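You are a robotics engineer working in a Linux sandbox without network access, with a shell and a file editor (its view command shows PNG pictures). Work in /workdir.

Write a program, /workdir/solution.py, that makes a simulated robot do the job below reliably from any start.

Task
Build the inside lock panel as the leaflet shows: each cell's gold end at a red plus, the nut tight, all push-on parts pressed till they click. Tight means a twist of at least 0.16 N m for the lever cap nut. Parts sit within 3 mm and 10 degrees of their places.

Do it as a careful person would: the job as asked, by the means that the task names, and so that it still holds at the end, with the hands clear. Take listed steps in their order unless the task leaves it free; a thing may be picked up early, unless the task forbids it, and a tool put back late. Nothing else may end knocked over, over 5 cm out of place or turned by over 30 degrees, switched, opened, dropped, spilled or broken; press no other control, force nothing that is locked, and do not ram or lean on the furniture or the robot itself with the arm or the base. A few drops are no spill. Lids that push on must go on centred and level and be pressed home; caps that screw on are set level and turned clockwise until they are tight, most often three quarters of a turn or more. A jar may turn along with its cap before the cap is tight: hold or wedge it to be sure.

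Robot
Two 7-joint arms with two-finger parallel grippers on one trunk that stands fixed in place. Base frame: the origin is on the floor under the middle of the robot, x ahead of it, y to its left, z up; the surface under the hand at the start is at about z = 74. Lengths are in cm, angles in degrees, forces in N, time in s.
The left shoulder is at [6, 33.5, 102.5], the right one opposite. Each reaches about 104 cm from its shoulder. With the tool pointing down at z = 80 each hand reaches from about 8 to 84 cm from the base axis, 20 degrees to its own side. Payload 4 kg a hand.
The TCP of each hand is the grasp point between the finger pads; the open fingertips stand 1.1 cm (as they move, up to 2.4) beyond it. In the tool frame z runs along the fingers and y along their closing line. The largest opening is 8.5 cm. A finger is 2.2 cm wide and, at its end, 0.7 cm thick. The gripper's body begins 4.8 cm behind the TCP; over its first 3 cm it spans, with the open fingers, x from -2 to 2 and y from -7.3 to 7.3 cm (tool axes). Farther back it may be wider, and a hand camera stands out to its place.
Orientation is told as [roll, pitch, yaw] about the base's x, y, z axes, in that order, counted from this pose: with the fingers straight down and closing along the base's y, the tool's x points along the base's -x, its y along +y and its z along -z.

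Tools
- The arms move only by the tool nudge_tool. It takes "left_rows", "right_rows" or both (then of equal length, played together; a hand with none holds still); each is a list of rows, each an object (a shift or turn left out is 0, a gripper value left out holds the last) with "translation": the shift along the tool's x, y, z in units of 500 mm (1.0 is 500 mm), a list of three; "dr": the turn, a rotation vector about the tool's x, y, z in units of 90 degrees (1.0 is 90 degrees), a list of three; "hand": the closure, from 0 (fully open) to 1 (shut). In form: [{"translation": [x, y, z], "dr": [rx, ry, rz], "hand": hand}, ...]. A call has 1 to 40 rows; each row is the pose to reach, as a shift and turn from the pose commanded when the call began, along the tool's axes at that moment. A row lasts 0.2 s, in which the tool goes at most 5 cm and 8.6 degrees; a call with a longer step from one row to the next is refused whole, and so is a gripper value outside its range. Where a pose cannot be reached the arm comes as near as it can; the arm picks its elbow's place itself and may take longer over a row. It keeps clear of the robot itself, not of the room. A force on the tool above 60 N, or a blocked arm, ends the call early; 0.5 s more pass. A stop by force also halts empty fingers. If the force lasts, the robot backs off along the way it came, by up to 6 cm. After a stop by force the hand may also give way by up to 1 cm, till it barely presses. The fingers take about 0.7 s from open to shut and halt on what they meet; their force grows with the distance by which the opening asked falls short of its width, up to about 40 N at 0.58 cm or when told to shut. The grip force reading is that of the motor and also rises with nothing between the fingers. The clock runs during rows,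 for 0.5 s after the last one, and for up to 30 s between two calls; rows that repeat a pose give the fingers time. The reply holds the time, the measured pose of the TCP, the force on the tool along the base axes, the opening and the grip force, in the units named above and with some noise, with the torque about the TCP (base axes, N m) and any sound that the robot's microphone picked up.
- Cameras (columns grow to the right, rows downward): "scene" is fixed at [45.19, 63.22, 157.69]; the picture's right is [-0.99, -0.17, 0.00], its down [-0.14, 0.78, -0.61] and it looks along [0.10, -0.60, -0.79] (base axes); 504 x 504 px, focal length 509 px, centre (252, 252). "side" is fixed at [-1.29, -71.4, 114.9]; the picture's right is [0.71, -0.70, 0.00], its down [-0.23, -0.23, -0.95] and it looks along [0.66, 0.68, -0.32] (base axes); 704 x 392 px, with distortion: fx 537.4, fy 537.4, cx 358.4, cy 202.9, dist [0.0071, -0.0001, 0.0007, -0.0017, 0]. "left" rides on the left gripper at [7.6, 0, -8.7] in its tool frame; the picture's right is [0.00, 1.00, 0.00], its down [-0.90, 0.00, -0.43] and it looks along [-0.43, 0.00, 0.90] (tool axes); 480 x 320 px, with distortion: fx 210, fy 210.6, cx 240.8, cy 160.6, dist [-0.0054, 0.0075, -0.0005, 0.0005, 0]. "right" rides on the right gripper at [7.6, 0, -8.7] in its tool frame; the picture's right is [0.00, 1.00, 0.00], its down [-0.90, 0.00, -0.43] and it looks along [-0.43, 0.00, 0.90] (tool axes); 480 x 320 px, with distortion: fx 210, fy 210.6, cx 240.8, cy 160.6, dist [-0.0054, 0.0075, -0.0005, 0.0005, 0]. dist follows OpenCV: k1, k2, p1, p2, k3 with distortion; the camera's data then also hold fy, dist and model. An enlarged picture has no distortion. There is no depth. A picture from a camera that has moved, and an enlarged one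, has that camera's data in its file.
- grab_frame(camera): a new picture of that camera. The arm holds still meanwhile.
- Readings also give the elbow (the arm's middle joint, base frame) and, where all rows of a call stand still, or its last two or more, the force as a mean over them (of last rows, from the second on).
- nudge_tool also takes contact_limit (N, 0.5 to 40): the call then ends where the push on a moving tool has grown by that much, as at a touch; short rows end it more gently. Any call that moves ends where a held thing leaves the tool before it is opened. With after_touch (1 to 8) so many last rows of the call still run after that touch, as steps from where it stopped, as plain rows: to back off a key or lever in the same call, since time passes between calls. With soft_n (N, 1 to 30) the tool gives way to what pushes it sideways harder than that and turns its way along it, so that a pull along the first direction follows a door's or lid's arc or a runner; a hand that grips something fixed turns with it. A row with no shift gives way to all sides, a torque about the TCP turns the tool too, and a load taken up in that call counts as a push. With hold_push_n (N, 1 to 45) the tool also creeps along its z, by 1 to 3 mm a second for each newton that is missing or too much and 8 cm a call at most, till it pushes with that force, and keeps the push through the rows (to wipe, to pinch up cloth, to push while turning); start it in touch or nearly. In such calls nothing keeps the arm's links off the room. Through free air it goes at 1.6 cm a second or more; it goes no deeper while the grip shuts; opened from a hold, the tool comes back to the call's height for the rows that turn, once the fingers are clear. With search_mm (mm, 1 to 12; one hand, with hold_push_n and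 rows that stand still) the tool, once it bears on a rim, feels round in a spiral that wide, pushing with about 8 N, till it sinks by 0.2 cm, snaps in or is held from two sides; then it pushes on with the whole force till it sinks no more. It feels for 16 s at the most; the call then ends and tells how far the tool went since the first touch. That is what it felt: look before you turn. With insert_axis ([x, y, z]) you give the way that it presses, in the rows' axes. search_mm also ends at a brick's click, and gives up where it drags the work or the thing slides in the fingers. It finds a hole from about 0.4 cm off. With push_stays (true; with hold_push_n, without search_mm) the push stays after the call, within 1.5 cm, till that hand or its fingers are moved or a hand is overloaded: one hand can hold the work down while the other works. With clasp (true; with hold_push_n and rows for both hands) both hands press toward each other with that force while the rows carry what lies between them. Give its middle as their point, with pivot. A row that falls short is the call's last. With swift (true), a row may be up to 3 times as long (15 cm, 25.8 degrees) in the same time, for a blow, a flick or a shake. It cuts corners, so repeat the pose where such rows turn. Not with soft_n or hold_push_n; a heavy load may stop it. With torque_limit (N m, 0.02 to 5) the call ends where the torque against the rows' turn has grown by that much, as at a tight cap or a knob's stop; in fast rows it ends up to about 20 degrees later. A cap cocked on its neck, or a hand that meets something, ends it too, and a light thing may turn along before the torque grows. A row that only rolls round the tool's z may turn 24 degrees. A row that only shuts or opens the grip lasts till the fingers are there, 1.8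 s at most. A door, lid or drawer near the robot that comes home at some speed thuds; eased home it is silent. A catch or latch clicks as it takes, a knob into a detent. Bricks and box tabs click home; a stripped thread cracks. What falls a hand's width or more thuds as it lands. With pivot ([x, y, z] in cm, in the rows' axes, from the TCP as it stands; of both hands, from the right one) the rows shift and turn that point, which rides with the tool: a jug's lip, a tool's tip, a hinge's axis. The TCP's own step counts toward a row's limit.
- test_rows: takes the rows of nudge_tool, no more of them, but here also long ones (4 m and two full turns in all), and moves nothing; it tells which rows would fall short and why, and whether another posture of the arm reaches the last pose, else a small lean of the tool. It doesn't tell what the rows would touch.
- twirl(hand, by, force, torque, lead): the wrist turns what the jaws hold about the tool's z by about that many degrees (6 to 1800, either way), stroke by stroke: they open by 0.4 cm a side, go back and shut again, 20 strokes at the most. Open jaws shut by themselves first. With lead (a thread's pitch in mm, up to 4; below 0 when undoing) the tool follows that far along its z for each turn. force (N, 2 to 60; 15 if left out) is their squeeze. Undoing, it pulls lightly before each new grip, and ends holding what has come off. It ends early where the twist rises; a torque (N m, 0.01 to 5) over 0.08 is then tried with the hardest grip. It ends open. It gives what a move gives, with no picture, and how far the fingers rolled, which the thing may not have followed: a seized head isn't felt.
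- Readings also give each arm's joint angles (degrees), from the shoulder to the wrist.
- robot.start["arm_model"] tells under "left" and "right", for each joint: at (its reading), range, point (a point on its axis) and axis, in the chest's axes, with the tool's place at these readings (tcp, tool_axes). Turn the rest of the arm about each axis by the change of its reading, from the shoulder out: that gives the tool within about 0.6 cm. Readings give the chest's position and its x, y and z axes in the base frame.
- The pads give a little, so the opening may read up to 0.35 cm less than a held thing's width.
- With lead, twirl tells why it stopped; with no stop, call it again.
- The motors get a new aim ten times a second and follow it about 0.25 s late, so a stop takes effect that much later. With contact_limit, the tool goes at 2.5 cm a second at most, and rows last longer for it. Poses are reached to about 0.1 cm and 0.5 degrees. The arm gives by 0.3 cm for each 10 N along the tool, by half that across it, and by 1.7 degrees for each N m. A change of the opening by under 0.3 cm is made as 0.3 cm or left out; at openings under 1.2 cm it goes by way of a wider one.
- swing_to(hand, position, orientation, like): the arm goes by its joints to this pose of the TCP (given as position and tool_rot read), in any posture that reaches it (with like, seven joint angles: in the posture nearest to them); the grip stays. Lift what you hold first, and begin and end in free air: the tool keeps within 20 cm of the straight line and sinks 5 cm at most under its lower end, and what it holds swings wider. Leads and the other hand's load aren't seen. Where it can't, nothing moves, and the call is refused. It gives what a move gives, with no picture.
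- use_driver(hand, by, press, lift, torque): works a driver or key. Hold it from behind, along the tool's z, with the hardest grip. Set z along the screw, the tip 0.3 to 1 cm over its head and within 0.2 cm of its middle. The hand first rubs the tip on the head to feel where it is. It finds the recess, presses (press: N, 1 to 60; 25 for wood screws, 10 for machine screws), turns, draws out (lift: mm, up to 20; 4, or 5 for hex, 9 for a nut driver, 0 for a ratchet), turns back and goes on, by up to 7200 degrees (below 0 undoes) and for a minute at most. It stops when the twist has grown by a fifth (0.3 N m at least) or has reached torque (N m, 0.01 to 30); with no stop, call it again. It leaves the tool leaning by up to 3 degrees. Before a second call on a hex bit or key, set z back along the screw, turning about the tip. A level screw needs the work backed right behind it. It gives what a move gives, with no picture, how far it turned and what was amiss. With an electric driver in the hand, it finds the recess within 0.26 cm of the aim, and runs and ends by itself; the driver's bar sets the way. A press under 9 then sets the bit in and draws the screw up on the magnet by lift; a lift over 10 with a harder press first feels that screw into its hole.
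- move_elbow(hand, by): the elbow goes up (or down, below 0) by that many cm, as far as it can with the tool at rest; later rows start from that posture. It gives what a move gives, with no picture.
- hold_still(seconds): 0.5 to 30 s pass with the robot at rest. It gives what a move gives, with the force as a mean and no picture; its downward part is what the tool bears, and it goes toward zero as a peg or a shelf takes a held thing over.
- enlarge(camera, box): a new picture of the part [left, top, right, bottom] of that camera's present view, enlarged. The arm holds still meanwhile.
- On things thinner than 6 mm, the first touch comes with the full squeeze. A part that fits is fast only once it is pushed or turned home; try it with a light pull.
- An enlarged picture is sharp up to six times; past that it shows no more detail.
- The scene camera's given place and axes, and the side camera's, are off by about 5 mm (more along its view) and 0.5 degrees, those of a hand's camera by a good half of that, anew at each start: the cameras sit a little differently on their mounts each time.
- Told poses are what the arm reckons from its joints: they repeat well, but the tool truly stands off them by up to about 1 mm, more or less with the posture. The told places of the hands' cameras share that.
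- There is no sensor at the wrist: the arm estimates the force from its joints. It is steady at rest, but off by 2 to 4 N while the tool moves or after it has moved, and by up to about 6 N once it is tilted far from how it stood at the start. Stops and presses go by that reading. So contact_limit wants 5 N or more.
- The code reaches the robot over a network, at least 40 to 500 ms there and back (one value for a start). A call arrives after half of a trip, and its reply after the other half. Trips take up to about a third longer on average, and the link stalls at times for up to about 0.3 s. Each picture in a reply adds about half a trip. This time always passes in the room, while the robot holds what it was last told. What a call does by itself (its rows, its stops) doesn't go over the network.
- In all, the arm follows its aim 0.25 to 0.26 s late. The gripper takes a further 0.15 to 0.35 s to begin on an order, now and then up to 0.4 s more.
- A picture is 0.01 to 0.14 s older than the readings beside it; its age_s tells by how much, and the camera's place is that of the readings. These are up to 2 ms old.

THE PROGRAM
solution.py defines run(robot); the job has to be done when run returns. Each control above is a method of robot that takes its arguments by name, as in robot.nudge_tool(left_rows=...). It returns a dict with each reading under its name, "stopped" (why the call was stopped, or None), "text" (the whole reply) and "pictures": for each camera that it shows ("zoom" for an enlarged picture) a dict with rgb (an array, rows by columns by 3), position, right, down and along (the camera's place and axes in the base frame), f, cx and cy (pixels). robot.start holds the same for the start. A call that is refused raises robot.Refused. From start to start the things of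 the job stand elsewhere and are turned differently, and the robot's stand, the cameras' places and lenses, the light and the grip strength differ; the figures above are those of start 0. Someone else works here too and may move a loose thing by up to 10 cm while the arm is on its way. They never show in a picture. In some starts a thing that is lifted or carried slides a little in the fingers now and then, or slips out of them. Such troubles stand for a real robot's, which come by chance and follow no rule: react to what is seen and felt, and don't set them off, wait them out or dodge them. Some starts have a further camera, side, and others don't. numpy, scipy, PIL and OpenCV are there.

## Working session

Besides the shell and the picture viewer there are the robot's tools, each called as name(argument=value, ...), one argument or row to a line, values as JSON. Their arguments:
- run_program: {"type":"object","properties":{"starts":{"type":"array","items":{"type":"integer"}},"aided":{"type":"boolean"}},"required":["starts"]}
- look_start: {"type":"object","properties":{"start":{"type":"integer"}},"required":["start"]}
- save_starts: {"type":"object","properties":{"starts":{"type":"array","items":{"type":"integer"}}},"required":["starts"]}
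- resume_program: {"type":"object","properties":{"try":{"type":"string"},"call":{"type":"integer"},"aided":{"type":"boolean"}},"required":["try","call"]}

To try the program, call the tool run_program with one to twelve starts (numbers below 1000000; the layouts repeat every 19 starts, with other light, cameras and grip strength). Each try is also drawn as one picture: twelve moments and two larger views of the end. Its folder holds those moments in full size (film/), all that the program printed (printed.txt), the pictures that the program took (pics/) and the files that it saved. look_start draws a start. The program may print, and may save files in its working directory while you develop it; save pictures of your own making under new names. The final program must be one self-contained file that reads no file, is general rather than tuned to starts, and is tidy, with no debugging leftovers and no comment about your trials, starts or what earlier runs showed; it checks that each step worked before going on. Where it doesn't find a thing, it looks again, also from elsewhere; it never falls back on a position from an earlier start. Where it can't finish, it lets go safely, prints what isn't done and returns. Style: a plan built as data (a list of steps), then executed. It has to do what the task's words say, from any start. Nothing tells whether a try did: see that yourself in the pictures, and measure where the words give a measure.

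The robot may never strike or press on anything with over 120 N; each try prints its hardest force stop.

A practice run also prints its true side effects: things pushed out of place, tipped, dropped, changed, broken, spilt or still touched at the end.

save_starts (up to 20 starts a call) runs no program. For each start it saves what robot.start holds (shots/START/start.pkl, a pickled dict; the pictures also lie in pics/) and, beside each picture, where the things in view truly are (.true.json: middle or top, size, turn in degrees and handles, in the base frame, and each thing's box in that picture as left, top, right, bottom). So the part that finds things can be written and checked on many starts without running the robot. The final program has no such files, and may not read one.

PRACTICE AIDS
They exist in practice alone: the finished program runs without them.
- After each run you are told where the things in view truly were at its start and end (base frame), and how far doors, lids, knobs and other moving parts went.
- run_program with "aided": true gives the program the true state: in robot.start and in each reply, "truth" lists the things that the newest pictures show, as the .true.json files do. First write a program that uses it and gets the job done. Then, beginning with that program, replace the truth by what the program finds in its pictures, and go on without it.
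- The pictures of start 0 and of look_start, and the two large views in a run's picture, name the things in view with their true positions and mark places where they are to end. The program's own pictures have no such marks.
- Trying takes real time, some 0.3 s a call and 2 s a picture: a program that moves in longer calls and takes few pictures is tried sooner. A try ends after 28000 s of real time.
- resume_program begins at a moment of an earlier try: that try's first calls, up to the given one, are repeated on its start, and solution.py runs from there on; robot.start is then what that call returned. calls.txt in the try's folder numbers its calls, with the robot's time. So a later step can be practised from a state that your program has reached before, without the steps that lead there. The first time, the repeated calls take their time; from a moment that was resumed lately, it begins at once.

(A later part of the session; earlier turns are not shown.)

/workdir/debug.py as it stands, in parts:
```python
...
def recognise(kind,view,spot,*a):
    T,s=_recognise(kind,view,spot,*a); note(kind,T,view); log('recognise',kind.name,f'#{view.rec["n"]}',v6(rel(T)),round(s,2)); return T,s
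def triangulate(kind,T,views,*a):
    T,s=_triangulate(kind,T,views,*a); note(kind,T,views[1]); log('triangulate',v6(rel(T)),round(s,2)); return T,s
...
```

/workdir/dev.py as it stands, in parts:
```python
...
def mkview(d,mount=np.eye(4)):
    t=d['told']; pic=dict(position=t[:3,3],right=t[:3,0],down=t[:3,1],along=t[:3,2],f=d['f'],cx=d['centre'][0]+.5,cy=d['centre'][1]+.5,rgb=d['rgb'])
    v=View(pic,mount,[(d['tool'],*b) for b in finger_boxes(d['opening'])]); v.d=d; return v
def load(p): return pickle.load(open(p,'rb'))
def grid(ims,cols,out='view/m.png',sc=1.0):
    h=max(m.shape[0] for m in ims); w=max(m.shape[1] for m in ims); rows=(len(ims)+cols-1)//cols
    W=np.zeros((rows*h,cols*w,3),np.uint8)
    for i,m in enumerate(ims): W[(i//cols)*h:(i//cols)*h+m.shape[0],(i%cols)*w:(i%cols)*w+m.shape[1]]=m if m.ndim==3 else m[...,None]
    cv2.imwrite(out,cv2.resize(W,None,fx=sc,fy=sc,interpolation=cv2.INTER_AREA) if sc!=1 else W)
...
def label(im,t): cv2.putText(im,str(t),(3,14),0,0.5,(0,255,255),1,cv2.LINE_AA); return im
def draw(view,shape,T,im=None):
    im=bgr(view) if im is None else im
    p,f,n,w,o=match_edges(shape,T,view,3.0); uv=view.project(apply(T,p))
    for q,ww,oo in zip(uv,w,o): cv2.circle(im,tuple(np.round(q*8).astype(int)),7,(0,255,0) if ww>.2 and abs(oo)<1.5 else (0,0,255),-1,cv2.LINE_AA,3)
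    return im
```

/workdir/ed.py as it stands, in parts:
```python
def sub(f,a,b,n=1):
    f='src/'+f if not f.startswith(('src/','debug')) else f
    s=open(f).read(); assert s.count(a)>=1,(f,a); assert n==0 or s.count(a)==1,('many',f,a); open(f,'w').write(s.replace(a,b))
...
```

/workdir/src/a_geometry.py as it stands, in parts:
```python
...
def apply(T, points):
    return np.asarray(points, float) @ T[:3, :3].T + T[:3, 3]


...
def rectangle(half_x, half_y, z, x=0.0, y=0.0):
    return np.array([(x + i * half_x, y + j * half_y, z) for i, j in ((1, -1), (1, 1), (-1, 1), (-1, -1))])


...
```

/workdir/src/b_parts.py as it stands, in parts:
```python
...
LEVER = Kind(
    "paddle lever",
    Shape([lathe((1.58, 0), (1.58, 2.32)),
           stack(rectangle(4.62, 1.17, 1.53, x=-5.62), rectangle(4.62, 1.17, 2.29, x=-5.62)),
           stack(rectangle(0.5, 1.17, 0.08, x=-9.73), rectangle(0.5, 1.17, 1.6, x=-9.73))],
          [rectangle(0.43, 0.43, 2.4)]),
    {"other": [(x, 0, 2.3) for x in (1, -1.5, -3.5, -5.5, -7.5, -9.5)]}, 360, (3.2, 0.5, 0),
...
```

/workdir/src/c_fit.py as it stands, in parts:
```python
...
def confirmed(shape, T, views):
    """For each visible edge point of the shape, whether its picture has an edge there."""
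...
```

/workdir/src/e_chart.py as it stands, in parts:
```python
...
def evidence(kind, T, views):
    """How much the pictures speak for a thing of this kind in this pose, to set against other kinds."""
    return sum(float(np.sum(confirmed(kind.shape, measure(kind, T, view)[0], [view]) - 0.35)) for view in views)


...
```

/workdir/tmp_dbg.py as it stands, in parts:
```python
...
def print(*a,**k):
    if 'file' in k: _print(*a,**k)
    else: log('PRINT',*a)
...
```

```bash
cd /workdir && sed -n 261,500p src/g_work.py; cat src/h_plan.py
```

```text
            raise Trouble(f"the {kind.name} has shifted in the fingers")
        load.pose = inverse(arm.pose) @ T

    def release(self, arm, room):
        arm.grip(arm.load.hold.width + room)
        arm.load = None

    def set_down(self, arm, T):
        """Leave the part in this pose on the table."""
        self.travel(arm, shift(z=3) @ T @ inverse(arm.load.pose))
        self.inspect(arm)
        goal = T @ inverse(arm.load.pose)
        arm.settle(shift(z=0.8) @ goal)
        arm.move(shift(z=-0.05) @ goal, 0.12, contact_limit=6)
        self.release(arm, 1.1)
        self.off_table = False
        arm.move(shift(z=5) @ arm.pose, 1.0)

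    def align(self, arm, step):
        """Measure the shell by the marks round a seat, as it has some play on its board."""
        marks = panel_shape(self.polarity).marks + [BAY_LEDGE]
        marks += [apply(done.seat, mark) for done in self.fitted for mark in done.kind.shape.marks]
        x, y, _ = step.seat[:3, 3]
        view = arm.look(apply(self.shell, rectangle(3, 9.5, 3.5, x, y)), 0.3)
        view.blockers += [(self.shell @ done.seat, *np.subtract(done.kind.shape.box, 0.05 * Z)) for done in self.fitted]
        view.blockers.append((arm.pose @ arm.load.pose, *np.add(step.kind.shape.box, [[-0.1], [0.1]])))
        self.shell = refine(Shape(marks=marks), self.shell, [view], (0.1, 0.1, 0, 0, 0, 0.15), self.shell @ shift(x, y))

    def insert(self, arm, step):
        """Lower the part onto its seat."""
        self.travel(arm, shift(z=step.clear + 2.5) @ self.panel @ step.seat @ inverse(arm.load.pose))
        for attempt in range(3):
            self.inspect(arm)
            self.align(arm, step)
            goal = self.shell @ step.seat @ inverse(arm.load.pose)
            arm.move(shift(z=step.clear) @ goal, 0.8, contact_limit=8)
            if arm.pose[2, 3] - goal[2, 3] < step.clear + 0.3:
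                arm.settle(shift(z=step.clear) @ goal)
                arm.move(shift(z=step.rides - 0.1) @ goal, 0.15, contact_limit=6)
            if arm.pose[2, 3] - goal[2, 3] > step.rides + 0.25 or (step.finish == "screw" and attempt):
                arm.push(10, search_mm=3)
            self.feel_load(arm)
            on = arm.pose[2, 3] - goal[2, 3] < step.rides + 0.25 or self.link.clicked
            if on and step.finish != "screw":
                return
            if on:
                arm.push(5)
                arm.move(about((arm.pose @ arm.load.pose)[:3, 3], turn(Z, -50)) @ arm.pose)
            if self.holds_fast(arm):
                return
            arm.move(shift(z=goal[2, 3] + step.clear + 2.5 - arm.pose[2, 3]) @ arm.pose, 0.8)
        raise Trouble(f"the {step.kind.name} does not go onto its seat")

    def holds_fast(self, arm):
        """Whether the held part stays on its seat against a light pull. If not, it is left just off the seat."""
        low = arm.pose[2, 3]
        for _ in range(14):
            arm.move(shift(z=0.15) @ arm.pose)
            if arm.reading("force")[2] < -5:
                arm.push(3)
                return True
            if arm.pose[2, 3] - low > 0.6:
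                break
        return False

    def touch(self, arm, step):
        """Set the shut fingertips on the part; gives the pose that they have when it is home."""
        top = apply(self.shell @ step.seat, (0, 0, step.kind.shape.box[1][2]))
        home = tool_pose(top + tip_length(0) * Z, arm.yaw)
        arm.move(shift(z=step.rides + 1.2) @ home, 0.8)
        arm.grip(0)
        arm.settle(shift(z=step.rides + 0.8) @ home)
        arm.move(shift(z=-0.4) @ home, 0.15, contact_limit=6)
        return home

    def press(self, arm, step):
        """Press the part home with the fingertips, harder step by step."""
        home = self.touch(arm, step)
        for _ in range(20):
            arm.move(shift(z=-0.17) @ arm.pose, 0.1)
            force, height = arm.reading("force")[2], arm.pose[2, 3] - home[2, 3]
            if force > (18 if self.link.clicked else 28 if step.finish == "push" and height < 0.1 else 49):
                break
        arm.move(shift(z=5) @ arm.pose, 1.0)
        if abs(height) > 0.25 or (step.finish == "click" and not self.link.clicked):
            raise Trouble(f"the {step.kind.name} did not go home")

    def screw(self, arm, step):
        """Turn the nut on till a second try at the full twist hardly moves it, and feel that it is down."""
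        self.release(arm, step.room)
        middle = apply(self.shell @ step.seat, (0, 0, 0.55 + tip_length(NUT.grip[0])))
        for _ in range(7):
            arm.move(tool_pose(middle, arm.yaw), 0.2, contact_limit=8)
            reply = self.link.call("twirl", hand=arm.name, by=900, force=20, lead=1.0, torque=NUT_TORQUE)
            tight = "torque asked" in (reply["stopped"] or "") and abs(reply["fingers rolled"]) < 25
            if tight or arm.opening < NUT.grip[0] - 0.5:
                break
        home = self.touch(arm, step)
        height = arm.pose[2, 3] - home[2, 3]
        arm.move(shift(z=4) @ arm.pose, 1.0)
        if not tight or abs(height) > 0.3:
            raise Trouble("the nut did not come tight")

    def on_seat(self, step, kind, T):
        """Whether a thing is this step's part, lying the right way round on its seat."""
        seat = self.shell @ step.seat
        x, y, z = (T - seat)[:3, 3]
        lined_up = any(angle(P[:3, 0], seat[:3, 0]) < 25 for P in kind.twins(T))
        return kind is step.kind and lined_up and np.hypot(x, y) < 0.7 and abs(z) < 1.5

    def fetch(self, step, kind, T, failed):
        """Get the part into a hand that can fit it, standing it up first if it has fallen over; gives that arm."""
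        for _ in range(10):
            arm, hold, T, goal, last = Route(self.table, self.arms, kind, T, failed).first_leg(self.panel @ step.seat)
            self.busy = arm
            self.grasp(arm, hold, kind, T)
            if self.on_seat(step, kind, T) and self.holds_fast(arm):
                arm.load.fast = True
                return arm
            arm.move(shift(z=3) @ arm.pose, 1.0)
            if hold.rough:
                raise Trouble(f"the {kind.name} lay awkwardly, and is put down elsewhere")
            self.inspect(arm)
            if last and kind is step.kind:
                return arm
            self.set_down(arm, goal)
            T = goal
            if last:
                self.recover(failed)
                self.table.hope[self.table.near(goal[:3, 3], 0.6 * kind.shape.size + 1)] = 3
                kind, T = self.find(step.kind)
                if kind is not step.kind and T[:2, 2] @ goal[:2, 2] < -0.5:  # Its two ends look much alike.
                    T = about(apply(T, kind.shape.middle), turn(Z, 180)) @ T
        raise Trouble(f"no way was found to take the {step.kind.name} to its seat")

    def finish(self, arm, step):
        if step.finish == "screw":
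            return self.screw(arm, step)
        if step.finish != "push":
            arm.push(12 if step.finish == "click" else 8)
        self.release(arm, step.room)
        if step.finish == "lay":
            arm.move(shift(z=5) @ arm.pose, 1.0)
        else:
            self.press(arm, step)

    def let_go(self, arm, failed):
        """Put down what the hand still holds, and lift it clear; gives the place that it was at."""
        if arm.load:
            arm.grip(0)
        if arm.load and arm.opening > 0.3 and not arm.load.fast:
            kind, hold = arm.load.kind, arm.load.hold
            goal = Route(self.table, [arm], kind, arm.pose @ arm.load.pose, failed).way_down(arm, hold) @ hold.tool
            self.travel(arm, shift(z=4) @ goal)
            arm.move(shift(z=-0.1) @ goal, 0.2, contact_limit=6)
            self.off_table = False
        arm.load = None
        arm.grip(min(arm.opening + 1.0, FULL_OPENING))
        place = arm.pose[:3, 3]
        arm.move(arm.raised(arm.pose, place[2] + 5), 1.0)
        return place

    def recover(self, failed):
        """Free the hand that was at work, and look at the place where it left the part."""
        if self.busy:
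            place = self.let_go(self.busy, failed)
            self.busy = None
            self.look_round(place)

    def attempt(self, step, kind, T, failed):
        """Fit the part from where it lies. A cell that has fallen into its slot is too low to grip, and is pressed."""
        if kind is CELL and self.on_seat(step, kind, T):
            poses = [(arm, self.shell @ step.seat @ hold.tool)
                     for arm in self.arms for hold in holds_of(kind) if hold.fits]
            arm, pose = max(poses, key=lambda option: option[0].ease(option[1]))
            self.travel(arm, shift(z=5) @ pose)
            return self.press(arm, step)
        arm = self.fetch(step, kind, T, failed)
        if not arm.load.fast:
            self.link.clicked = False
            self.insert(arm, step)
        self.finish(arm, step)

    def find(self, part):
        """How and where a part lies. One that has left the hand unseen may be on the panel.

        The table comes first, so that the work is left alone where possible, though one cell there could pass for
        another. While the part keeps eluding the fingers, the ways of looking take turns at being first.
        """
        ways = [self.find_on_table] + [self.find_on_panel] * self.off_table + [self.find_askew]
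        first = max(self.misses - 1, 0) // 2 % len(ways)
        for way in [self.find_on_panel] * (self.off_table and part is CELL) + ways[first:] + ways[:first]:
            found = way(part)
            if found:
                return found
        raise Trouble(f"the {part.name} was not found")

    def fit(self, step):
        """Carry out one step of the plan, and after a mishap look for the part and try again."""
        failed, self.off_table, self.misses = [], False, 0
        self.table.take_stock()
        self.note_panel(self.aim[0])
        for _ in range(12):
            try:
                self.recover(failed)
                self.attempt(step, *self.find(step.kind), failed)
                self.fitted.append(step)
                self.table.enter(step.kind.shape, self.shell @ step.seat)
                self.busy = None
                return
            except Trouble as trouble:
                print(f"Trouble: {trouble}.")
                failed.append(self.aim)
                self.misses += 1
        raise Trouble(f"the {step.kind.name} could not be fitted")

    def withdraw(self):
        """Put down whatever is still held, and take both hands away."""
        for arm in sorted(self.arms, key=lambda arm: arm is not self.busy):
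            try:
                if arm is self.busy:
                    self.let_go(arm, [self.aim])
                self.cross(arm, arm.rest)
            except Trouble as trouble:
                print(f"The {arm.name} hand stays where it is, as {trouble}.")


# ---------------------------------------------------------------- the plan

@dataclass(eq=False)
class Step:
    """Fitting one part.

    seat: where it ends, in the panel's frame.
    clear: the height over the seat down to which it touches nothing.
    rides: the height over the seat at which it first comes to rest.
    finish: "lay" it on, "push" it home, press it till it gives a "click", or "screw" it tight.
    room: by how much the fingers may open there.
    """
    kind: Kind
    seat: np.ndarray
    clear: float
    rides: float
    finish: str
    room: float = 1.0


def make_plan(polarity):
    """The leaflet's steps in their order."""
    cells = [Step(CELL, shift(0, y, 2.58) @ turn(Z, 90 - 90 * side), 1.7, 0.95, "push", 0.4)
             for y, side in zip(SLOTS, polarity)]
    return [
        Step(MODULE, shift(0, SOCKET, 1.33), 1.5, 0.5, "click", 0.6),
        *cells,
        Step(COVER, shift(0, BAY, 3.2), 1.3, 0.15, "click"),
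        Step(LARGE_RING, shift(0, SPINDLE, 3.5), 1.6, 0.0, "lay"),
        Step(MEDIUM_RING, shift(0, BLADE, 3.5), 1.8, 0.0, "lay"),
        Step(SMALL_RING, shift(0, PIN, 3.5), 1.8, 0.0, "lay"),
        Step(LENS, shift(0, LAMP, 3.5), 1.1, 0.1, "click"),
        Step(BUTTON, shift(0, PIN, 4.3), 1.2, 0.1, "click"),
        Step(TURN_PIECE, shift(0, BLADE, 4.3), 1.2, 0.15, "click"),
        Step(LEVER, shift(0, SPINDLE, 4.3), 4.2, 0.05, "lay"),
        Step(NUT, shift(0, SPINDLE, 6.7), 1.9, 0.62, "screw"),
    ]


def run(robot):
    builder = Builder(robot)
    try:
        builder.prepare()
        for step in make_plan(builder.polarity):
            builder.fit(step)
    except Trouble as trouble:
        left = make_plan(builder.polarity or [1] * len(SLOTS))[len(builder.fitted):]
        print(f"Stopped, as {trouble}. Not fitted: {', '.join(step.kind.name for step in left)}.")
    builder.withdraw()
```

```bash
cd /workdir && cat debug.py; echo ------; cat exp3.py; echo ------; cat dev.py; echo ------; cat inj.py; echo -----; cat tw.py vw.py; cat lo.py
```

```text
# ================= development wrapper (not part of the final program)
import pickle, time, traceback
np.set_printoptions(precision=2, suppress=True, linewidth=200)
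def v6(T): return np.r_[T[:3,3],rotvec(T)]
class D:
    f=None; link=None; views=[]; depth=0; b=None; tag=''; truth={}
def log(*a):
    if D.f is None: D.f=open('log.txt','w')
    print(f"{D.link.readings.get('time_s',0) if D.link else 0:7.1f}",'  '*D.depth+' '.join(str(x) for x in a),file=D.f,flush=True)
_call=Link.call
def call(self,control,**a):
    D.link=self; self.n=getattr(self,'n',0)+1
    try: r=_call(self,control,**a)
    except Trouble as t: log('REFUSED',control,t); raise
    extra=[l.split(': the force on the tool changed')[0][:260] for l in r['text'].splitlines() if not l.startswith(('time_s','left_','right_','chest','stops so far')) and 'joints allow' not in l]
    opts={k:v for k,v in a.items() if not k.endswith('_rows') and k not in('like','position','orientation','hand','camera','box')}
    name=a.get('hand') or ('left' if 'left_rows' in a else 'right')
    if control in('nudge_tool','twirl','swing_to') and (extra or opts or D.tag in('press','holds_fast') or (D.tag=='grasp' and 'hand' in a[name+'_rows'][0] if control=='nudge_tool' else 0)):
        p=np.array(r[name+'_position'])
        if D.b: p=p+[x for x in D.b.arms if x.name==name][0].offset-D.b.panel[:3,3]-Z*tip_length(r[name+'_grip_width'])
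        log(f'#{self.n}',control[:5],name[0],opts,'tip',p,'F',r[name+'_force'],'w',r[name+'_grip_width'],extra or '')
    for t in r.get('truth',[]): D.truth[t['name'] if t['name']!='battery cell' else (t['name'],*np.round(t['centre']))]=t
    return r
Link.call=call
_picture=Arm.picture
def picture(self,box):
    v=_picture(self,box)
    v.rec=dict(tag=D.tag,n=self.link.n,arm=self.name,told=v.told,f=v.f,centre=v.centre,rgb=v.rgb.astype(np.uint8),tool=self.pose,opening=self.opening,mount=self.mount,truth=self.link.readings.get('truth'))
    D.views.append(v.rec); D.view=v; return v
Arm.picture=picture
def wrapm(cls,name,after=None,before=None):
    f=getattr(cls,name)
    def g(self,*a,**k):
        old=D.tag; D.tag=name; t=time.process_time()
        if isinstance(self,Bench): D.b=self
        pre=before(self,*a) if before else None
        D.depth+=1
        try: r=f(self,*a,**k)
        except Trouble as e: D.depth-=1; log(name,'TROUBLE',e); D.tag=old; raise
        D.depth-=1; D.tag=old
        if after: after(self,r,pre,*a)
        return r
    setattr(cls,name,g)
def rel(T): return (inverse(D.b.panel)@T)
def note(kind,T,view=None):
    view=view or D.view; view.rec.update(kind=kind.name,P=T); return round(agreement(kind.shape,T,[view]),2)
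_recognise,_triangulate=recognise,triangulate
def recognise(kind,view,spot,*a):
    T,s=_recognise(kind,view,spot,*a); note(kind,T,view); log('recognise',kind.name,f'#{view.rec["n"]}',v6(rel(T)),round(s,2)); return T,s
def triangulate(kind,T,views,*a):
    T,s=_triangulate(kind,T,views,*a); note(kind,T,views[1]); log('triangulate',v6(rel(T)),round(s,2)); return T,s
_locate=locate
def locate(kind,spot,eye,views,table):
    T,s=_locate(kind,spot,eye,views,table); views[0].rec['spot']=spot
    if T is None: return T,s
    note(kind,T,views[0]); note(kind,T,views[1]); log('locate',kind.name,f'#{views[0].rec["n"]}',apply(rel(T),kind.shape.middle),'zaxis',T[:3,2],round(s,2)); return T,s
_measure=measure
def measure(kind,T,view,*a,**k):
    P,s=_measure(kind,T,view,*a,**k)
    if D.tag=='confirm': note(kind,P,view); log('confirm',f'#{view.rec["n"]}',(P-T)[:3,3],round(s,2))
    return P,s
_refine=refine
def refine(shape,T,views,spread,frame=None,seeds=None):
    P=_refine(shape,T,views,spread,frame,seeds)
    if D.tag=='inspect':
        kind=[a.load.kind for a in D.b.arms if a.load][0]; free=_refine(shape,P,views,(.3,.3,.5,.5,4,spread[5]),frame)
        log('inspect',f'#{views[0].rec["n"]}',v6(inverse(frame)@P@inverse(T)@frame),'free',v6(inverse(frame)@free@inverse(T)@frame)[[0,2,4]],'ag',note(kind,P,views[0]),'y',round(apply(inverse(frame)@P,shape.middle)[1],2))
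    if D.tag=='align':
        log('align',f'#{views[0].rec["n"]}',v6(inverse(D.b.panel@inverse(T)@frame)@P@inverse(T)@frame)[[0,1,5]],'n',len(confirmed(shape,P,views)),'ag',round(agreement(shape,P,views),2)); views[0].rec.update(panel=P,blockers=views[0].blockers,marks=shape.marks)
    return P
wrapm(Bench,'find_panel',lambda s,r,p:log('panel',v6(s.panel),s.polarity))
wrapm(Bench,'calibrate',lambda s,r,p,a:log('calibrated',a.name,v6(r),v6(a.mount)))
_newcomer=Overview.newcomer
def newcomer(self,*a):
    r=_newcomer(self,*a); log('newcomer',f'#{D.link.n}',None if r is None else r-D.b.panel[:3,3]); return r
Overview.newcomer=newcomer
for n in('survey','look_round','examine','overview','find_on_panel'): wrapm(Bench,n)
wrapm(Builder,'find',before=lambda s,k,*a:log('FIND',k.name,f'#{s.link.n}'))
wrapm(Route,'first_leg',lambda s,r,p,*a:log('route',r[0].name,'w',r[1].width,'fits',r[1].fits,'tilt',round(angle((r[2]@r[1].tool)[:3,2],-Z)),'cost',round(s.cost(r[0],r[1],r[2]),2),'to',v6(rel(r[3])),'last',r[4],'cpu',round(time.process_time()-p,1)),lambda *a:time.process_time())
wrapm(Builder,'grasp',lambda s,r,p,a,*x:log('picked w',a.opening),lambda s,*a:log('PICK',f'#{s.link.n}'))
for n in('confirm','inspect','align'): wrapm(Builder,n)
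for n in('set_down','insert','press','screw','recover','holds_fast'): wrapm(Builder,n,before=lambda s,*a,n=n:log(n.upper(),f'#{s.link.n}'))
wrapm(Builder,'fit',lambda s,r,p,st:log('DONE',st.kind.name))
_run=run
def run(robot):
    try: _run(robot)
    except Exception: log(traceback.format_exc()); print(traceback.format_exc()[-120:])
    finally: pickle.dump(dict(views=D.views,panel=D.b.panel,polarity=D.b.polarity,chart=(np.minimum(D.b.table.colour,2)*120).astype(np.uint8)),open('data.pkl','wb')); log('cpu',time.process_time())
------

# fault injection: let each part go at a random point of its carry
import zlib
_cross=Bench.cross; LEFT={}
def cross(self,arm,goal):
    step=getattr(D,'step',None)
    if arm.load and step and LEFT.get(id(step),0)>0 and D.tag in('insert','set_down') and distance(arm.pose,goal)>5:
        rng=np.random.default_rng(zlib.crc32(repr((self.link.n,np.round(self.panel[:3,3],3).tolist())).encode()))
        if D.tag=='insert' or rng.random()<0.5:
            LEFT[id(step)]-=1
            points=np.vstack([hand_points(arm.opening),apply(arm.load.pose,lattice(*arm.load.kind.shape.box,2))])
            for height in self.table.level+np.arange(6,40,2):
                start,end=arm.raised(arm.pose,height),arm.raised(goal,height)
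                if self.table.clears(points,arm.arc(start,end)): break
            way=list(arm.arc(start,end)); i=int(rng.integers(0,21)); arm.move(start,2.5)
            if i: arm.swing(way[i])
            d=(way[i+3]-way[i])[:3,3]; d=d/max(np.linalg.norm(d),1e-6)*min(np.linalg.norm(d),rng.uniform(1,7))
            P=arm.pose; rows=arm.rows([shift(*d*k/4)@P for k in(1,2,3,4,4)]); w=arm.opening
            for r in rows: r['hand']=float(np.clip(1-(w+0.7)/8.5,0,1))
            log('INJECT DROP',step.kind.name,(P@arm.load.pose)[:3,3]-self.panel[:3,3]); arm.nudge(rows); arm.grip(0); D.want=step.kind.name; D.before={k for k in D.truth}
            raise Trouble('injected drop')
    return _cross(self,arm,goal)
Bench.cross=cross
_call2=Link.call
def call2(self,control,**a):
    r=_call2(self,control,**a)
    if getattr(D,'want',None) and control=='enlarge':
        ts=[t for t in r.get('truth',[]) if t['name'].endswith(D.want) and (D.want!='cell' or (t['name'],*np.round(t['centre'])) not in D.before)]
        if ts: t=ts[0]; D.want=None; log('TRUTH',np.array(t['centre'])-D.b.panel[:3,3],'tilt',t['tilt'])
    return r
Link.call=call2
_fit=Builder.fit; _find=Builder.find
class Skip(Exception): pass
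def find(self,part):
    try: return _find(self,part)
    except Trouble:
        D.miss=getattr(D,'miss',0)+1
        if D.miss>=2: raise Skip()
        raise
Builder.find=find
def fit(self,step):
    D.miss=0; D.step=step; LEFT[id(step)]=(len(LEFT)%2 if step.kind is CELL else DROPS)
    try: _fit(self,step)
    except (Skip,Trouble): D.depth=0; D.step=None; log('GAVE UP',step.kind.name,f'#{self.link.n}'); self.recover([])
Builder.fit=fit
_print=print
def print(*a,**k):
    if 'file' in k: _print(*a,**k)
    else: log('PRINT',*a)
_make_plan=make_plan
def make_plan(p): return [s for i,s in enumerate(_make_plan(p)) if i in SUBSET]
------
import pickle,glob,os,time,sys
for _f in sorted(glob.glob('/workdir/src/[a-z]_*.py')): exec(compile(open(_f).read(),_f,'exec'))
def mkview(d,mount=np.eye(4)):
    t=d['told']; pic=dict(position=t[:3,3],right=t[:3,0],down=t[:3,1],along=t[:3,2],f=d['f'],cx=d['centre'][0]+.5,cy=d['centre'][1]+.5,rgb=d['rgb'])
    v=View(pic,mount,[(d['tool'],*b) for b in finger_boxes(d['opening'])]); v.d=d; return v
def load(p): return pickle.load(open(p,'rb'))
def grid(ims,cols,out='view/m.png',sc=1.0):
    h=max(m.shape[0] for m in ims); w=max(m.shape[1] for m in ims); rows=(len(ims)+cols-1)//cols
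    W=np.zeros((rows*h,cols*w,3),np.uint8)
    for i,m in enumerate(ims): W[(i//cols)*h:(i//cols)*h+m.shape[0],(i%cols)*w:(i%cols)*w+m.shape[1]]=m if m.ndim==3 else m[...,None]
    cv2.imwrite(out,cv2.resize(W,None,fx=sc,fy=sc,interpolation=cv2.INTER_AREA) if sc!=1 else W)
def bgr(v): return np.ascontiguousarray(v.rgb.astype(np.uint8)[:,:,::-1])
def label(im,t): cv2.putText(im,str(t),(3,14),0,0.5,(0,255,255),1,cv2.LINE_AA); return im
def draw(view,shape,T,im=None):
    im=bgr(view) if im is None else im
    p,f,n,w,o=match_edges(shape,T,view,3.0); uv=view.project(apply(T,p))
    for q,ww,oo in zip(uv,w,o): cv2.circle(im,tuple(np.round(q*8).astype(int)),7,(0,255,0) if ww>.2 and abs(oo)<1.5 else (0,0,255),-1,cv2.LINE_AA,3)
    return im
------
import re,sys,glob
n=bad=0
for f in sorted(glob.glob(f'runs/{sys.argv[1]}_*/log.txt')):
    print('==',f[5:-8]); cur=None
    def flush(end):
        global cur,n,bad
        if cur:
            n+=1; bad+=end=='GAVE'
            if 'all' in sys.argv or end=='GAVE' or any(c[0]=='!' for c in cur) or cur.count('x')>2: print(' ',*cur,end)
        cur=None
    for l in open(f):
        l=re.sub(r' +',' ',l.strip()).replace('[ ','[').replace(' ]',']'); t,_,r=l.partition(' ')
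        if r.startswith('INJECT'): flush('again'); cur=[' '.join(r[12:].split(' [')[0].split()[::2]),t]
        elif cur is None:
            if r.startswith(('GAVE','Traceback','PRINT')): print('   ',l[:150])
        elif r.startswith('Traceback'): print('   ',l)
        elif r.startswith('TRUTH'): m=re.match(r'TRUTH \[(.*?)\] tilt (\S+)',r); cur.append('('+' '.join(f'{float(x):.1f}' for x in m[1].split())+f') t{float(m[2]):.0f}')
        elif r.startswith('newcomer'): cur.append('N-' if 'None' in r else 'N+')
        elif r.startswith('recognise') and not re.search(r' (on|upside) ',r): cur.append('x')
        elif r.startswith('PRINT') and 'injected' not in r: cur.append('!'+re.sub(r'.*(was not found|not where|get round|close on|shifted|slipped|stopped|go home|onto its|no hand|tight|no room|no way).*',r'\1',r).split()[-1])
        elif r.startswith('picked'): cur.append('p')
        elif r.startswith(('DONE','GAVE')): cur=re.sub(r'(x ){3,}',lambda m:f'x x x{len(m[0])//2} ',' '.join(cur)+' ').replace('x x x','x x x ').split(); flush(r[:4])
print(n,'drops',bad,'given up')
-----
# tw.py run:t0:t1[:tags] ... : pictures between two robot times (by the log's call numbers)
from dev import *
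import re
ims=[]; sc=0.5
for arg in sys.argv[1:]:
    if ':' not in arg: sc=float(arg); continue
    run,a,b,*tags=arg.split(':'); d=load(f'runs/{run}/data.pkl')
    calls=[(int(l.split()[0]),float(l.split()[1])) for l in open(f'runs/{run}/calls.txt')]
    ns=[int(m[1]) for l in open(f'runs/{run}/log.txt') if float(a)<=float(l.split()[0])<=float(b) for m in [re.search(r'#(\d+)',l)] if m]
    for v in d['views']:
        if min(ns)-3<=v['n']<=max(ns)+3 and (not tags or v['tag'] in tags): ims.append(label(bgr(mkview(v)),f"{run[9:]} {v['n']} {v['tag']}"))
grid(ims[:36],4 if sc>0.55 else 6,sc=sc)
# usage: vw.py run:n,n,... [run:n...]   (n = call number, or a tag)
from dev import *
K={k.name:k for k in list(globals().values()) if isinstance(k,Kind)}
ims=[]; sc=0.7
for arg in sys.argv[1:]:
    if ':' not in arg: sc=float(arg); continue
    run,sel=arg.split(':'); sel=sel.split(','); d=load(f'runs/{run}/data.pkl')
    for v in d['views']:
        if str(v['n']) in sel or v['tag'] in sel:
            w=mkview(v,v['mount'])
            if 'panel' in v:
                w.blockers=v['blockers']; S=Shape(marks=v['marks']); im=draw(w,S,v['panel'])
            else: im=draw(w,[k for n,k in K.items() if v['kind'].startswith(n) and (n!='cell' or 'cover' not in v['kind'])][0].shape,v['P']) if 'P' in v else bgr(w)
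            ims.append(label(im,f"{run[4:]} {v['n']} {v['tag']}"))
grid(ims,4 if sc>0.55 else 6,sc=sc)
from nc4 import *
ims=[]; only=[a[1:] for a in sys.argv[1:] if a[0]=='+']; every='all' in sys.argv
for run,d,part,fresh,done,v,ref,c,ts,nx in cases([a for a in sys.argv[1:] if a[0]=='0']):
    if not (fresh or every) or not ts or part is LEVER or len(nx)<2 or 'spot' not in nx[0] or (only and not any(part.name.endswith(o) for o in only)): continue
    table=Table(d['panel'])
    for s in done: table.build_up(s.kind.shape,d['panel']@s.seat)
    views=[mkview(x,x['mount']) for x in nx]; spot=c.newcomer(ref,part.shape.size); eye=mkview(v,v['mount']).eye; t0=time.process_time()
    if spot is None: continue
    res=[(k,*locate(k,spot,eye,views,table)) for k in [part]+part.fallen]
    best=likeliest([(k,T) for k,T,s in res if s>0.8*k.sure],views,part); t=ts[0]
    s=f"{run[-2:]} {nx[0]['n']:4d} {part.name.split()[-1]:6s} true {(np.array(t['centre'])-d['panel'][:3,3]).round(1)} t{t['tilt']} |"
    if best:
        k,T=best; mid=apply(T,k.shape.middle) if len(k.shape.solids+k.shape.hull) else apply(T,k.shape.middle/2)
        s+=f"{k.name[len(part.name):]} err {mid-t['centre']} t{angle(T[:3,2],Z):.0f}"
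    print(s,[round(float(x[2]),2) for x in res],f'{time.process_time()-t0:.0f}s',flush=True)
    for w in views: ims.append(label(draw(w,best[0].shape,best[1]) if best else bgr(w),f"{run[-2:]} {nx[0]['n']}"))
grid(ims[:36],6,sc=0.6)
```

```bash
cd /workdir && ls runs | tail -20; du -sh runs; df -h . | tail -1; cat ov.py; cat ed.py; cat py
```

```text
035_start55
036_start21
036_start24
036_start27
036_start33
037_start114
037_start115
037_start116
037_start117
037_start118
037_start119
037_start120
037_start121
037_start122
037_start123
038_start114
038_start122
039_start10
039_start11
039_start12
12G	runs
/dev/vda        252G   14G   68G  17% /
# ov.py run panelx panely before after... : change between overviews, from a try's own pictures
from dev import *
import json
def pic(run,n,mount=np.eye(4)):
    d=json.load(open(f'runs/{run}/pics/{n:03d}_zoom.json')); d['rgb']=cv2.imread(f'runs/{run}/pics/{n:03d}_zoom.png')[:,:,::-1]
    return View(d,mount),d
if __name__=='__main__':
    ims=[]
    for arg in sys.argv[1:]:
        run,x,y,a,b=arg.split(':'); panel=shift(float(x),float(y),74); cs=[]
        for n in (int(a),int(b)):
            v,d=pic(run,n); print(n,{k:d[k] for k in d if k!='rgb'})
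            c=Chart(panel@shift(z=3.5-CHART_HEIGHT),(5,17),8); c.add(v); cs.append(c)
            ims.append(label(bgr(v),n))
        old,new=(np.log(cv2.blur(c.colour,(3,3))+0.15) for c in cs)
        ch=np.maximum(new-cv2.dilate(old,disc(2)),cv2.erode(old,disc(2))-new).max(2)
        ims.append(np.hstack([np.clip(c.colour*160,0,255).astype(np.uint8)[:,:,::-1] for c in cs]+[np.repeat(((ch>0.15)*255).astype(np.uint8)[...,None],3,2)]))
        print(cs[1].newcomer(cs[0],2.7))
    grid(ims,3,sc=1)
def sub(f,a,b,n=1):
    f='src/'+f if not f.startswith(('src/','debug')) else f
    s=open(f).read(); assert s.count(a)>=1,(f,a); assert n==0 or s.count(a)==1,('many',f,a); open(f,'w').write(s.replace(a,b))
def between(f,a,b,new):
    f='src/'+f if not f.startswith(('src/','debug')) else f
    s=open(f).read(); i=s.index(a); j=s.index(b,i) if b else len(s); open(f,'w').write(s[:i]+new+s[j:])
#!/bin/sh
cd /workdir; PYTHONPATH=/workdir:$PYTHONPATH exec python "$@"
```

```bash
cd /workdir && sed -i "s/'to',v6(rel(r\[3\]))/'to',None if r[3] is None else v6(rel(r[3]))/" debug.py && sed -i "s/for n in('survey','look_round','examine','overview','find_on_panel')/for n in('survey','look_round','examine','overview','find_on_panel','find_askew','study')/" debug.py && cat > lv0.py <<'E'
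from dev import *
np.set_printoptions(precision=2,suppress=True)
ims=[]
for run,pairs in (('039_start12',[(1988,1990),(2004,2006),(2090,2092)]),('039_start11',[(1693,1695),(1703,1705)])):
    d=load(f'runs/{run}/data.pkl'); V={v['n']:v for v in d['views']}
    for pr in pairs:
        if not all(n in V for n in pr): print(run,pr,'missing',[ (n,V[n]['tag']) for n in V if abs(n-pr[0])<15]); continue
        views=[mkview(V[n],V[n]['mount']) for n in pr]
        t=[t for t in V[pr[0]]['truth'] if 'paddle' in t['name']][0]; spot=np.array([*t['centre'][:2],d['panel'][2,3]])
        out=[]
        for k in [LEVER]+LEVER.fallen:
            T,s=recognise(k,views[0],spot); P,s2=triangulate(k,T,views); out.append((k.name[13:],round(s,2),round(s2,2),round(evidence(k,P,views),1)))
            ims.append(label(draw(views[0],k.shape,P),f'{pr[0]} {k.name[13:]}'))
        print(run,pr,t['tilt'],out)
grid(ims,4,sc=0.7)
E
./py lv0.py
```

```text
039_start12 (1988, 1990) 175 [('', 0.68, 0.63, 69.3), ('upside down', 0.8, 0.49, 77.7), ('on its left side', 0.49, 0.42, 27.9), ('on its right side', 0.39, 0.35, 12.0)]
039_start12 (2004, 2006) 175 [('', 0.7, 0.55, 50.5), ('upside down', 0.68, 0.76, 106.7), ('on its left side', 0.44, 0.33, 4.7), ('on its right side', 0.43, 0.3, 2.5)]
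039_start12 (2090, 2092) 180 [('', 0.67, 0.66, 77.0), ('upside down', 0.96, 0.82, 140.7), ('on its left side', 0.53, 0.28, 17.0), ('on its right side', 0.51, 0.42, 33.8)]
039_start11 (1693, 1695) 90 [('', np.float64(0.46), np.float64(0.4), 18.2), ('upside down', np.float64(0.52), np.float64(0.44), 27.8), ('on its left side', 0.57, 0.57, 53.9), ('on its right side', 0.51, 0.5, 46.6)]
039_start11 (1703, 1705) 90 [('', np.float64(0.6), np.float64(0.5), 31.3), ('upside down', np.float64(0.6), np.float64(0.48), 29.2), ('on its left side', np.float64(0.67), 0.6, 62.2), ('on its right side', np.float64(0.75), 0.59, 59.8)]
```

View /workdir/view/m.png

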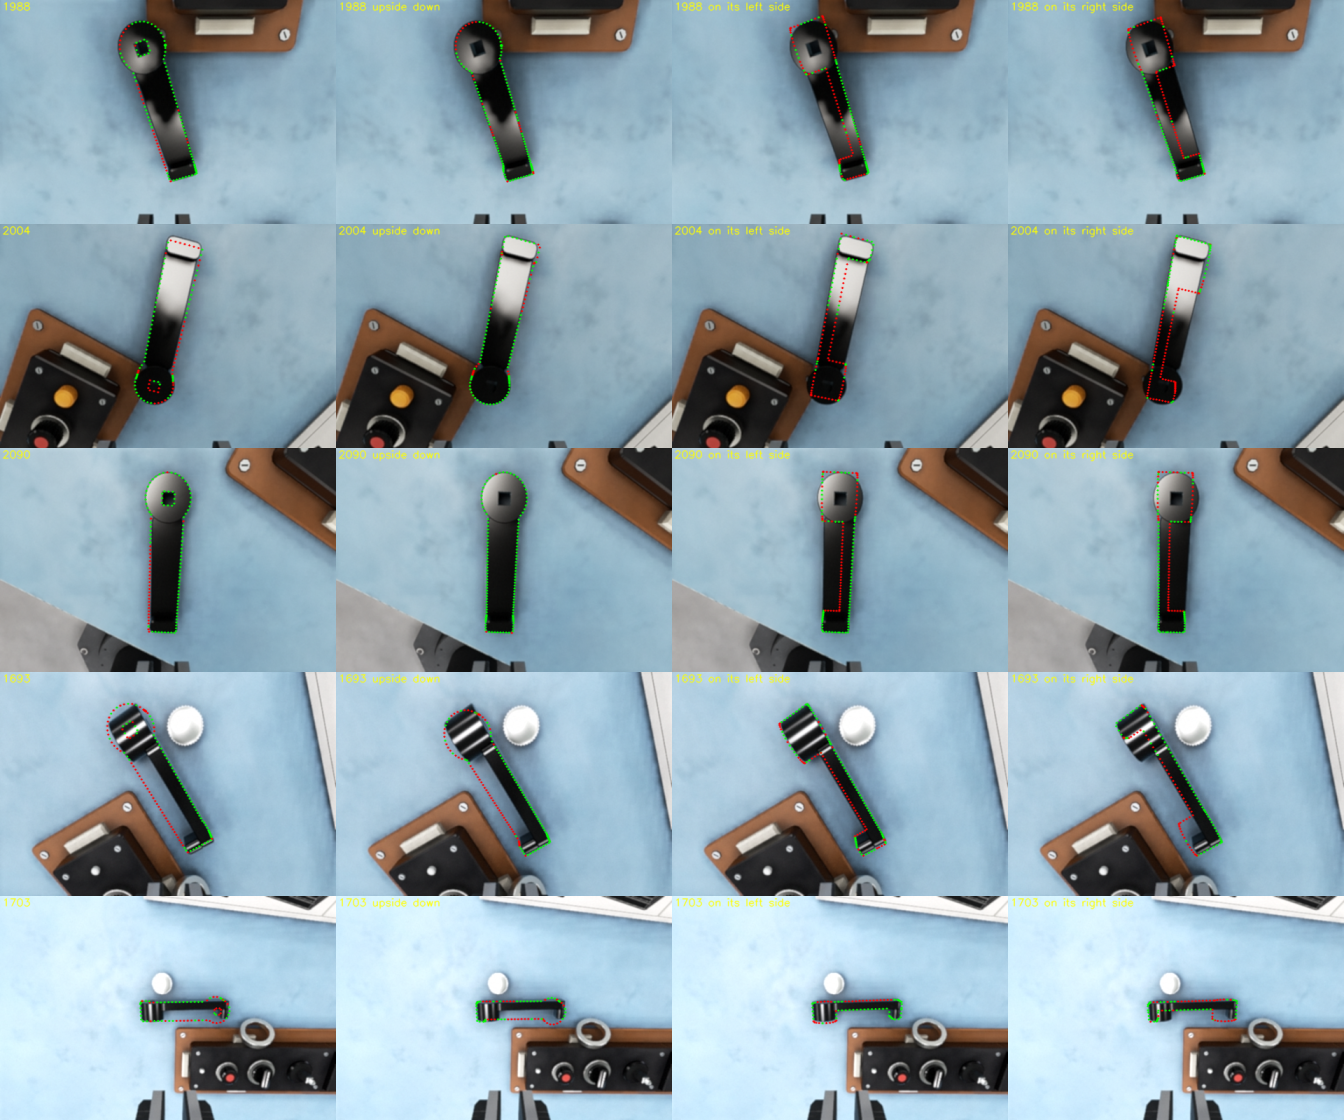

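```bash
cd /workdir && ./py - <<'E'
from ed import *
sub('b_parts.py',"""          [rectangle(0.43, 0.43, 2.4)]),""","""          [rectangle(0.43, 0.43, 2.4), rectangle(0.43, 0.43, 0)[::-1], rectangle(0.5, 1.17, 0.08, x=-9.73)[::-1]]),""")
E
./py lv0.py; cat > lv1.py <<'E'
from dev import *
np.set_printoptions(precision=2,suppress=True)
for f in sorted(glob.glob('runs/03[1-9]*/data.pkl')):
    d=load(f); V=d['views']
    for a,b in zip(V,V[1:]):
        if a['tag']=='examine' and b['tag']=='examine' and a.get('kind')=='paddle lever' and b.get('kind')=='paddle lever' and b['n']-a['n']==2:
            views=[mkview(x,x['mount']) for x in (a,b)]; spot=np.array([*apply(a['P'],LEVER.shape.middle)[:2],d['panel'][2,3]])
            t=[t['tilt'] for t in a['truth'] or [] if 'paddle' in t['name']]
            out=[]
            for k in [LEVER]+LEVER.fallen:
                T,s=recognise(k,views[0],spot); P,s2=triangulate(k,T,views); out.append((round(float(s),2),round(float(s2),2),round(evidence(k,P,views))))
            print(f[5:-9],a['n'],t,out,flush=True)
E
./py lv1.py
```

```text
039_start12 (1988, 1990) 175 [('', 0.68, 0.63, 69.3), ('upside down', 0.79, 0.62, 125.3), ('on its left side', 0.49, 0.37, 7.9), ('on its right side', 0.39, 0.35, 12.0)]
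039_start12 (2004, 2006) 175 [('', 0.7, 0.55, 50.5), ('upside down', 0.6, 0.43, 48.1), ('on its left side', 0.44, 0.27, -0.4), ('on its right side', 0.43, 0.34, 6.5)]
039_start12 (2090, 2092) 180 [('', 0.67, 0.66, 77.0), ('upside down', 0.89, 0.78, 164.7), ('on its left side', 0.53, 0.36, 28.7), ('on its right side', 0.51, 0.42, 33.8)]
039_start11 (1693, 1695) 90 [('', np.float64(0.46), np.float64(0.4), 18.2), ('upside down', np.float64(0.5), np.float64(0.33), 12.8), ('on its left side', 0.57, 0.57, 53.9), ('on its right side', 0.51, 0.5, 46.6)]
039_start11 (1703, 1705) 90 [('', np.float64(0.6), np.float64(0.5), 31.3), ('upside down', np.float64(0.55), np.float64(0.49), 40.6), ('on its left side', np.float64(0.67), 0.6, 62.2), ('on its right side', np.float64(0.75), 0.59, 59.8)]
031_start23 648 [0] [(0.82, 0.71, 73), (0.54, 0.51, 50), (0.51, 0.51, 47), (0.51, 0.51, 42)]
031_start29 674 [0] [(0.86, 0.86, 85), (0.54, 0.52, 49), (0.54, 0.52, 36), (0.54, 0.45, 28)]
031_start30 698 [0] [(0.82, 0.82, 91), (0.53, 0.55, 64), (0.46, 0.41, 18), (0.46, 0.37, 14)]
031_start31 638 [0] [(0.79, 0.58, 76), (0.64, 0.53, 77), (0.48, 0.33, 11), (0.45, 0.43, 25)]
031_start33 627 [0] [(0.8, 0.8, 74), (0.55, 0.52, 46), (0.46, 0.4, 18), (0.48, 0.44, 26)]
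031_start34 593 [0] [(0.8, 0.67, 73), (0.6, 0.44, 47), (0.48, 0.41, 32), (0.46, 0.34, 10)]
031_start35 667 [0] [(0.75, 0.62, 65), (0.53, 0.41, 34), (0.46, 0.46, 43), (0.47, 0.39, 21)]
031_start36 675 [0] [(0.93, 0.81, 136), (0.67, 0.48, 82), (0.46, 0.44, 34), (0.44, 0.36, 15)]
031_start37 671 [0] [(0.76, 0.64, 61), (0.6, 0.59, 65), (0.46, 0.42, 22), (0.46, 0.44, 23)]
033_start40 637 [0] [(0.9, 0.64, 91), (0.66, 0.49, 63), (0.48, 0.31, 11), (0.45, 0.36, 4)]
033_start40 679 [180] [(0.65, 0.5, 51), (0.73, 0.65, 96), (0.51, 0.47, 38), (0.44, 0.41, 27)]
033_start40 743 [180] [(0.82, 0.66, 97), (0.96, 0.71, 163), (0.44, 0.4, 17), (0.44, 0.44, 28)]
033_start40 775 [180] [(0.62, 0.6, 58), (0.77, 0.76, 107), (0.41, 0.34, 2), (0.42, 0.42, 15)]
033_start40 846 [180] [(0.61, 0.58, 54), (0.78, 0.77, 106), (0.43, 0.4, 12), (0.39, 0.39, 15)]
033_start45 637 [0] [(0.74, 0.74, 89), (0.53, 0.49, 46), (0.47, 0.48, 62), (0.45, 0.39, 19)]
033_start55 827 [0] [(0.97, 0.61, 98), (0.71, 0.7, 105), (0.55, 0.51, 48), (0.6, 0.32, 31)]
038_start122 701 [0] [(0.78, 0.73, 88), (0.52, 0.51, 58), (0.46, 0.46, 53), (0.49, 0.43, 29)]
039_start10 1485 [0] [(0.81, 0.66, 82), (0.58, 0.44, 55), (0.51, 0.39, 15), (0.44, 0.39, 13)]
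039_start11 1669 [0] [(0.68, 0.65, 76), (0.57, 0.52, 54), (0.5, 0.36, 14), (0.48, 0.37, 20)]
039_start12 1965 [0] [(0.8, 0.55, 73), (0.62, 0.53, 71), (0.47, 0.35, 18), (0.43, 0.41, 28)]
039_start12 1988 [175] [(0.7, 0.64, 72), (0.81, 0.61, 118), (0.49, 0.44, 34), (0.39, 0.36, 15)]
039_start12 2004 [175] [(0.7, 0.56, 51), (0.59, 0.42, 47), (0.44, 0.33, 8), (0.42, 0.4, 21)]
039_start12 2020 [175] [(0.75, 0.56, 73), (0.75, 0.53, 96), (0.46, 0.39, 22), (0.45, 0.43, 24)]
039_start12 2036 [175] [(0.69, 0.55, 52), (0.59, 0.71, 124), (0.42, 0.4, 15), (0.41, 0.37, 16)]
039_start12 2051 [175] [(0.71, 0.59, 74), (0.75, 0.55, 106), (0.46, 0.38, 17), (0.42, 0.34, 9)]
039_start12 2066 [175] [(0.74, 0.49, 66), (0.74, 0.57, 104), (0.45, 0.37, 20), (0.41, 0.38, 12)]
039_start12 2090 [180] [(0.67, 0.66, 76), (0.89, 0.77, 163), (0.53, 0.36, 29), (0.51, 0.41, 34)]
```

```bash
cd /workdir && cat > lv1.py <<'E'
from dev import *
np.set_printoptions(precision=2,suppress=True)
cs=[]
if not os.path.exists('lv.pkl'):
  for f in sorted(glob.glob('runs/03[1-9]*/data.pkl')):
    d=load(f); V=d['views']
    for a,b in zip(V,V[1:]):
        if a['tag']=='examine' and b['tag']=='examine' and a.get('kind')=='paddle lever' and b.get('kind')=='paddle lever' and b['n']-a['n']==2: cs.append((f[5:-9],a,b,d['panel']))
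  pickle.dump(cs,open('lv.pkl','wb'))
ims=[]
for run,a,b,panel in load('lv.pkl'):
    views=[mkview(x,x['mount']) for x in (a,b)]; spot=np.array([*apply(a['P'],LEVER.shape.middle)[:2],panel[2,3]])
    t=[t['tilt'] for t in a['truth'] or [] if 'paddle' in t['name']]
    out=[]
    for k in [LEVER]+LEVER.fallen[:1]:
        T,s=recognise(k,views[0],spot); P,s2=triangulate(k,T,views); c=confirmed(k.shape,P,views)
        out.append((round(float(s2),2),round(evidence(k,P,views)),'joint',round(float(c.mean()),2),round(float((c-.35).sum())),round(float(apply(P,k.shape.middle)[2]-panel[2,3]),2)))
        if run+str(a['n']) in sys.argv: ims+=[label(draw(v,k.shape,P),k.name) for v in views]
    print(run,a['n'],t,*out,flush=True)
if ims: grid(ims,4,sc=0.8)
E
./py lv1.py 031_start31638 033_start55827 039_start122004 031_start37671
```

```text
031_start23 648 [0] (0.71, 73, 'joint', 0.62, 47, 1.2) (0.51, 50, 'joint', 0.51, 39, 1.2)
031_start29 674 [0] (0.86, 85, 'joint', 0.76, 70, 1.2) (0.52, 49, 'joint', 0.58, 53, 1.2)
031_start30 698 [0] (0.82, 91, 'joint', 0.65, 53, 1.2) (0.55, 64, 'joint', 0.6, 59, 1.2)
031_start31 638 [0] (0.58, 76, 'joint', 0.72, 77, 1.2) (0.53, 77, 'joint', 0.39, 12, 1.2)
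031_start33 627 [0] (0.8, 74, 'joint', 0.65, 51, 1.2) (0.52, 46, 'joint', 0.52, 42, 1.2)
031_start34 593 [0] (0.67, 73, 'joint', 0.71, 71, 1.2) (0.44, 47, 'joint', 0.49, 38, 1.2)
031_start35 667 [0] (0.62, 65, 'joint', 0.61, 48, 1.2) (0.41, 34, 'joint', 0.43, 22, 1.2)
031_start36 675 [0] (0.81, 136, 'joint', 0.85, 130, 1.2) (0.48, 82, 'joint', 0.59, 87, 1.2)
031_start37 671 [0] (0.64, 61, 'joint', 0.64, 54, 1.2) (0.59, 65, 'joint', 0.41, 17, 1.2)
033_start40 637 [0] (0.64, 91, 'joint', 0.83, 100, 1.2) (0.49, 63, 'joint', 0.6, 67, 1.2)
033_start40 679 [180] (0.5, 51, 'joint', 0.34, -2, 1.2) (0.65, 96, 'joint', 0.72, 113, 1.2)
033_start40 743 [180] (0.66, 97, 'joint', 0.71, 87, 1.2) (0.71, 163, 'joint', 0.83, 165, 1.2)
033_start40 775 [180] (0.6, 58, 'joint', 0.61, 48, 1.2) (0.76, 107, 'joint', 0.81, 114, 1.2)
033_start40 846 [180] (0.58, 54, 'joint', 0.59, 45, 1.2) (0.77, 106, 'joint', 0.79, 111, 1.2)
033_start45 637 [0] (0.74, 89, 'joint', 0.67, 69, 1.2) (0.49, 46, 'joint', 0.48, 40, 1.2)
033_start55 827 [0] (0.61, 98, 'joint', 0.89, 114, 1.2) (0.7, 105, 'joint', 0.41, 17, 1.2)
038_start122 701 [0] (0.73, 88, 'joint', 0.7, 76, 1.2) (0.51, 58, 'joint', 0.53, 53, 1.2)
039_start10 1485 [0] (0.66, 82, 'joint', 0.78, 92, 1.2) (0.44, 55, 'joint', 0.57, 61, 1.2)
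039_start11 1669 [0] (0.65, 76, 'joint', 0.69, 64, 1.2) (0.52, 54, 'joint', 0.56, 53, 1.2)
039_start12 1965 [0] (0.55, 73, 'joint', 0.69, 70, 1.2) (0.53, 71, 'joint', 0.5, 46, 1.2)
039_start12 1988 [175] (0.64, 72, 'joint', 0.52, 42, 1.2) (0.61, 118, 'joint', 0.58, 79, 1.2)
039_start12 2004 [175] (0.56, 51, 'joint', 0.4, 12, 1.2) (0.42, 47, 'joint', 0.43, 24, 1.2)
039_start12 2020 [175] (0.56, 73, 'joint', 0.55, 48, 1.2) (0.53, 96, 'joint', 0.54, 64, 1.2)
039_start12 2036 [175] (0.55, 52, 'joint', 0.4, 12, 1.2) (0.71, 124, 'joint', 0.64, 89, 1.79)
039_start12 2051 [175] (0.59, 74, 'joint', 0.5, 37, 1.2) (0.55, 106, 'joint', 0.55, 69, 1.2)
039_start12 2066 [175] (0.49, 66, 'joint', 0.51, 39, 1.2) (0.57, 104, 'joint', 0.56, 72, 1.2)
039_start12 2090 [180] (0.66, 76, 'joint', 0.66, 75, 1.2) (0.77, 163, 'joint', 0.79, 151, 1.2)
```

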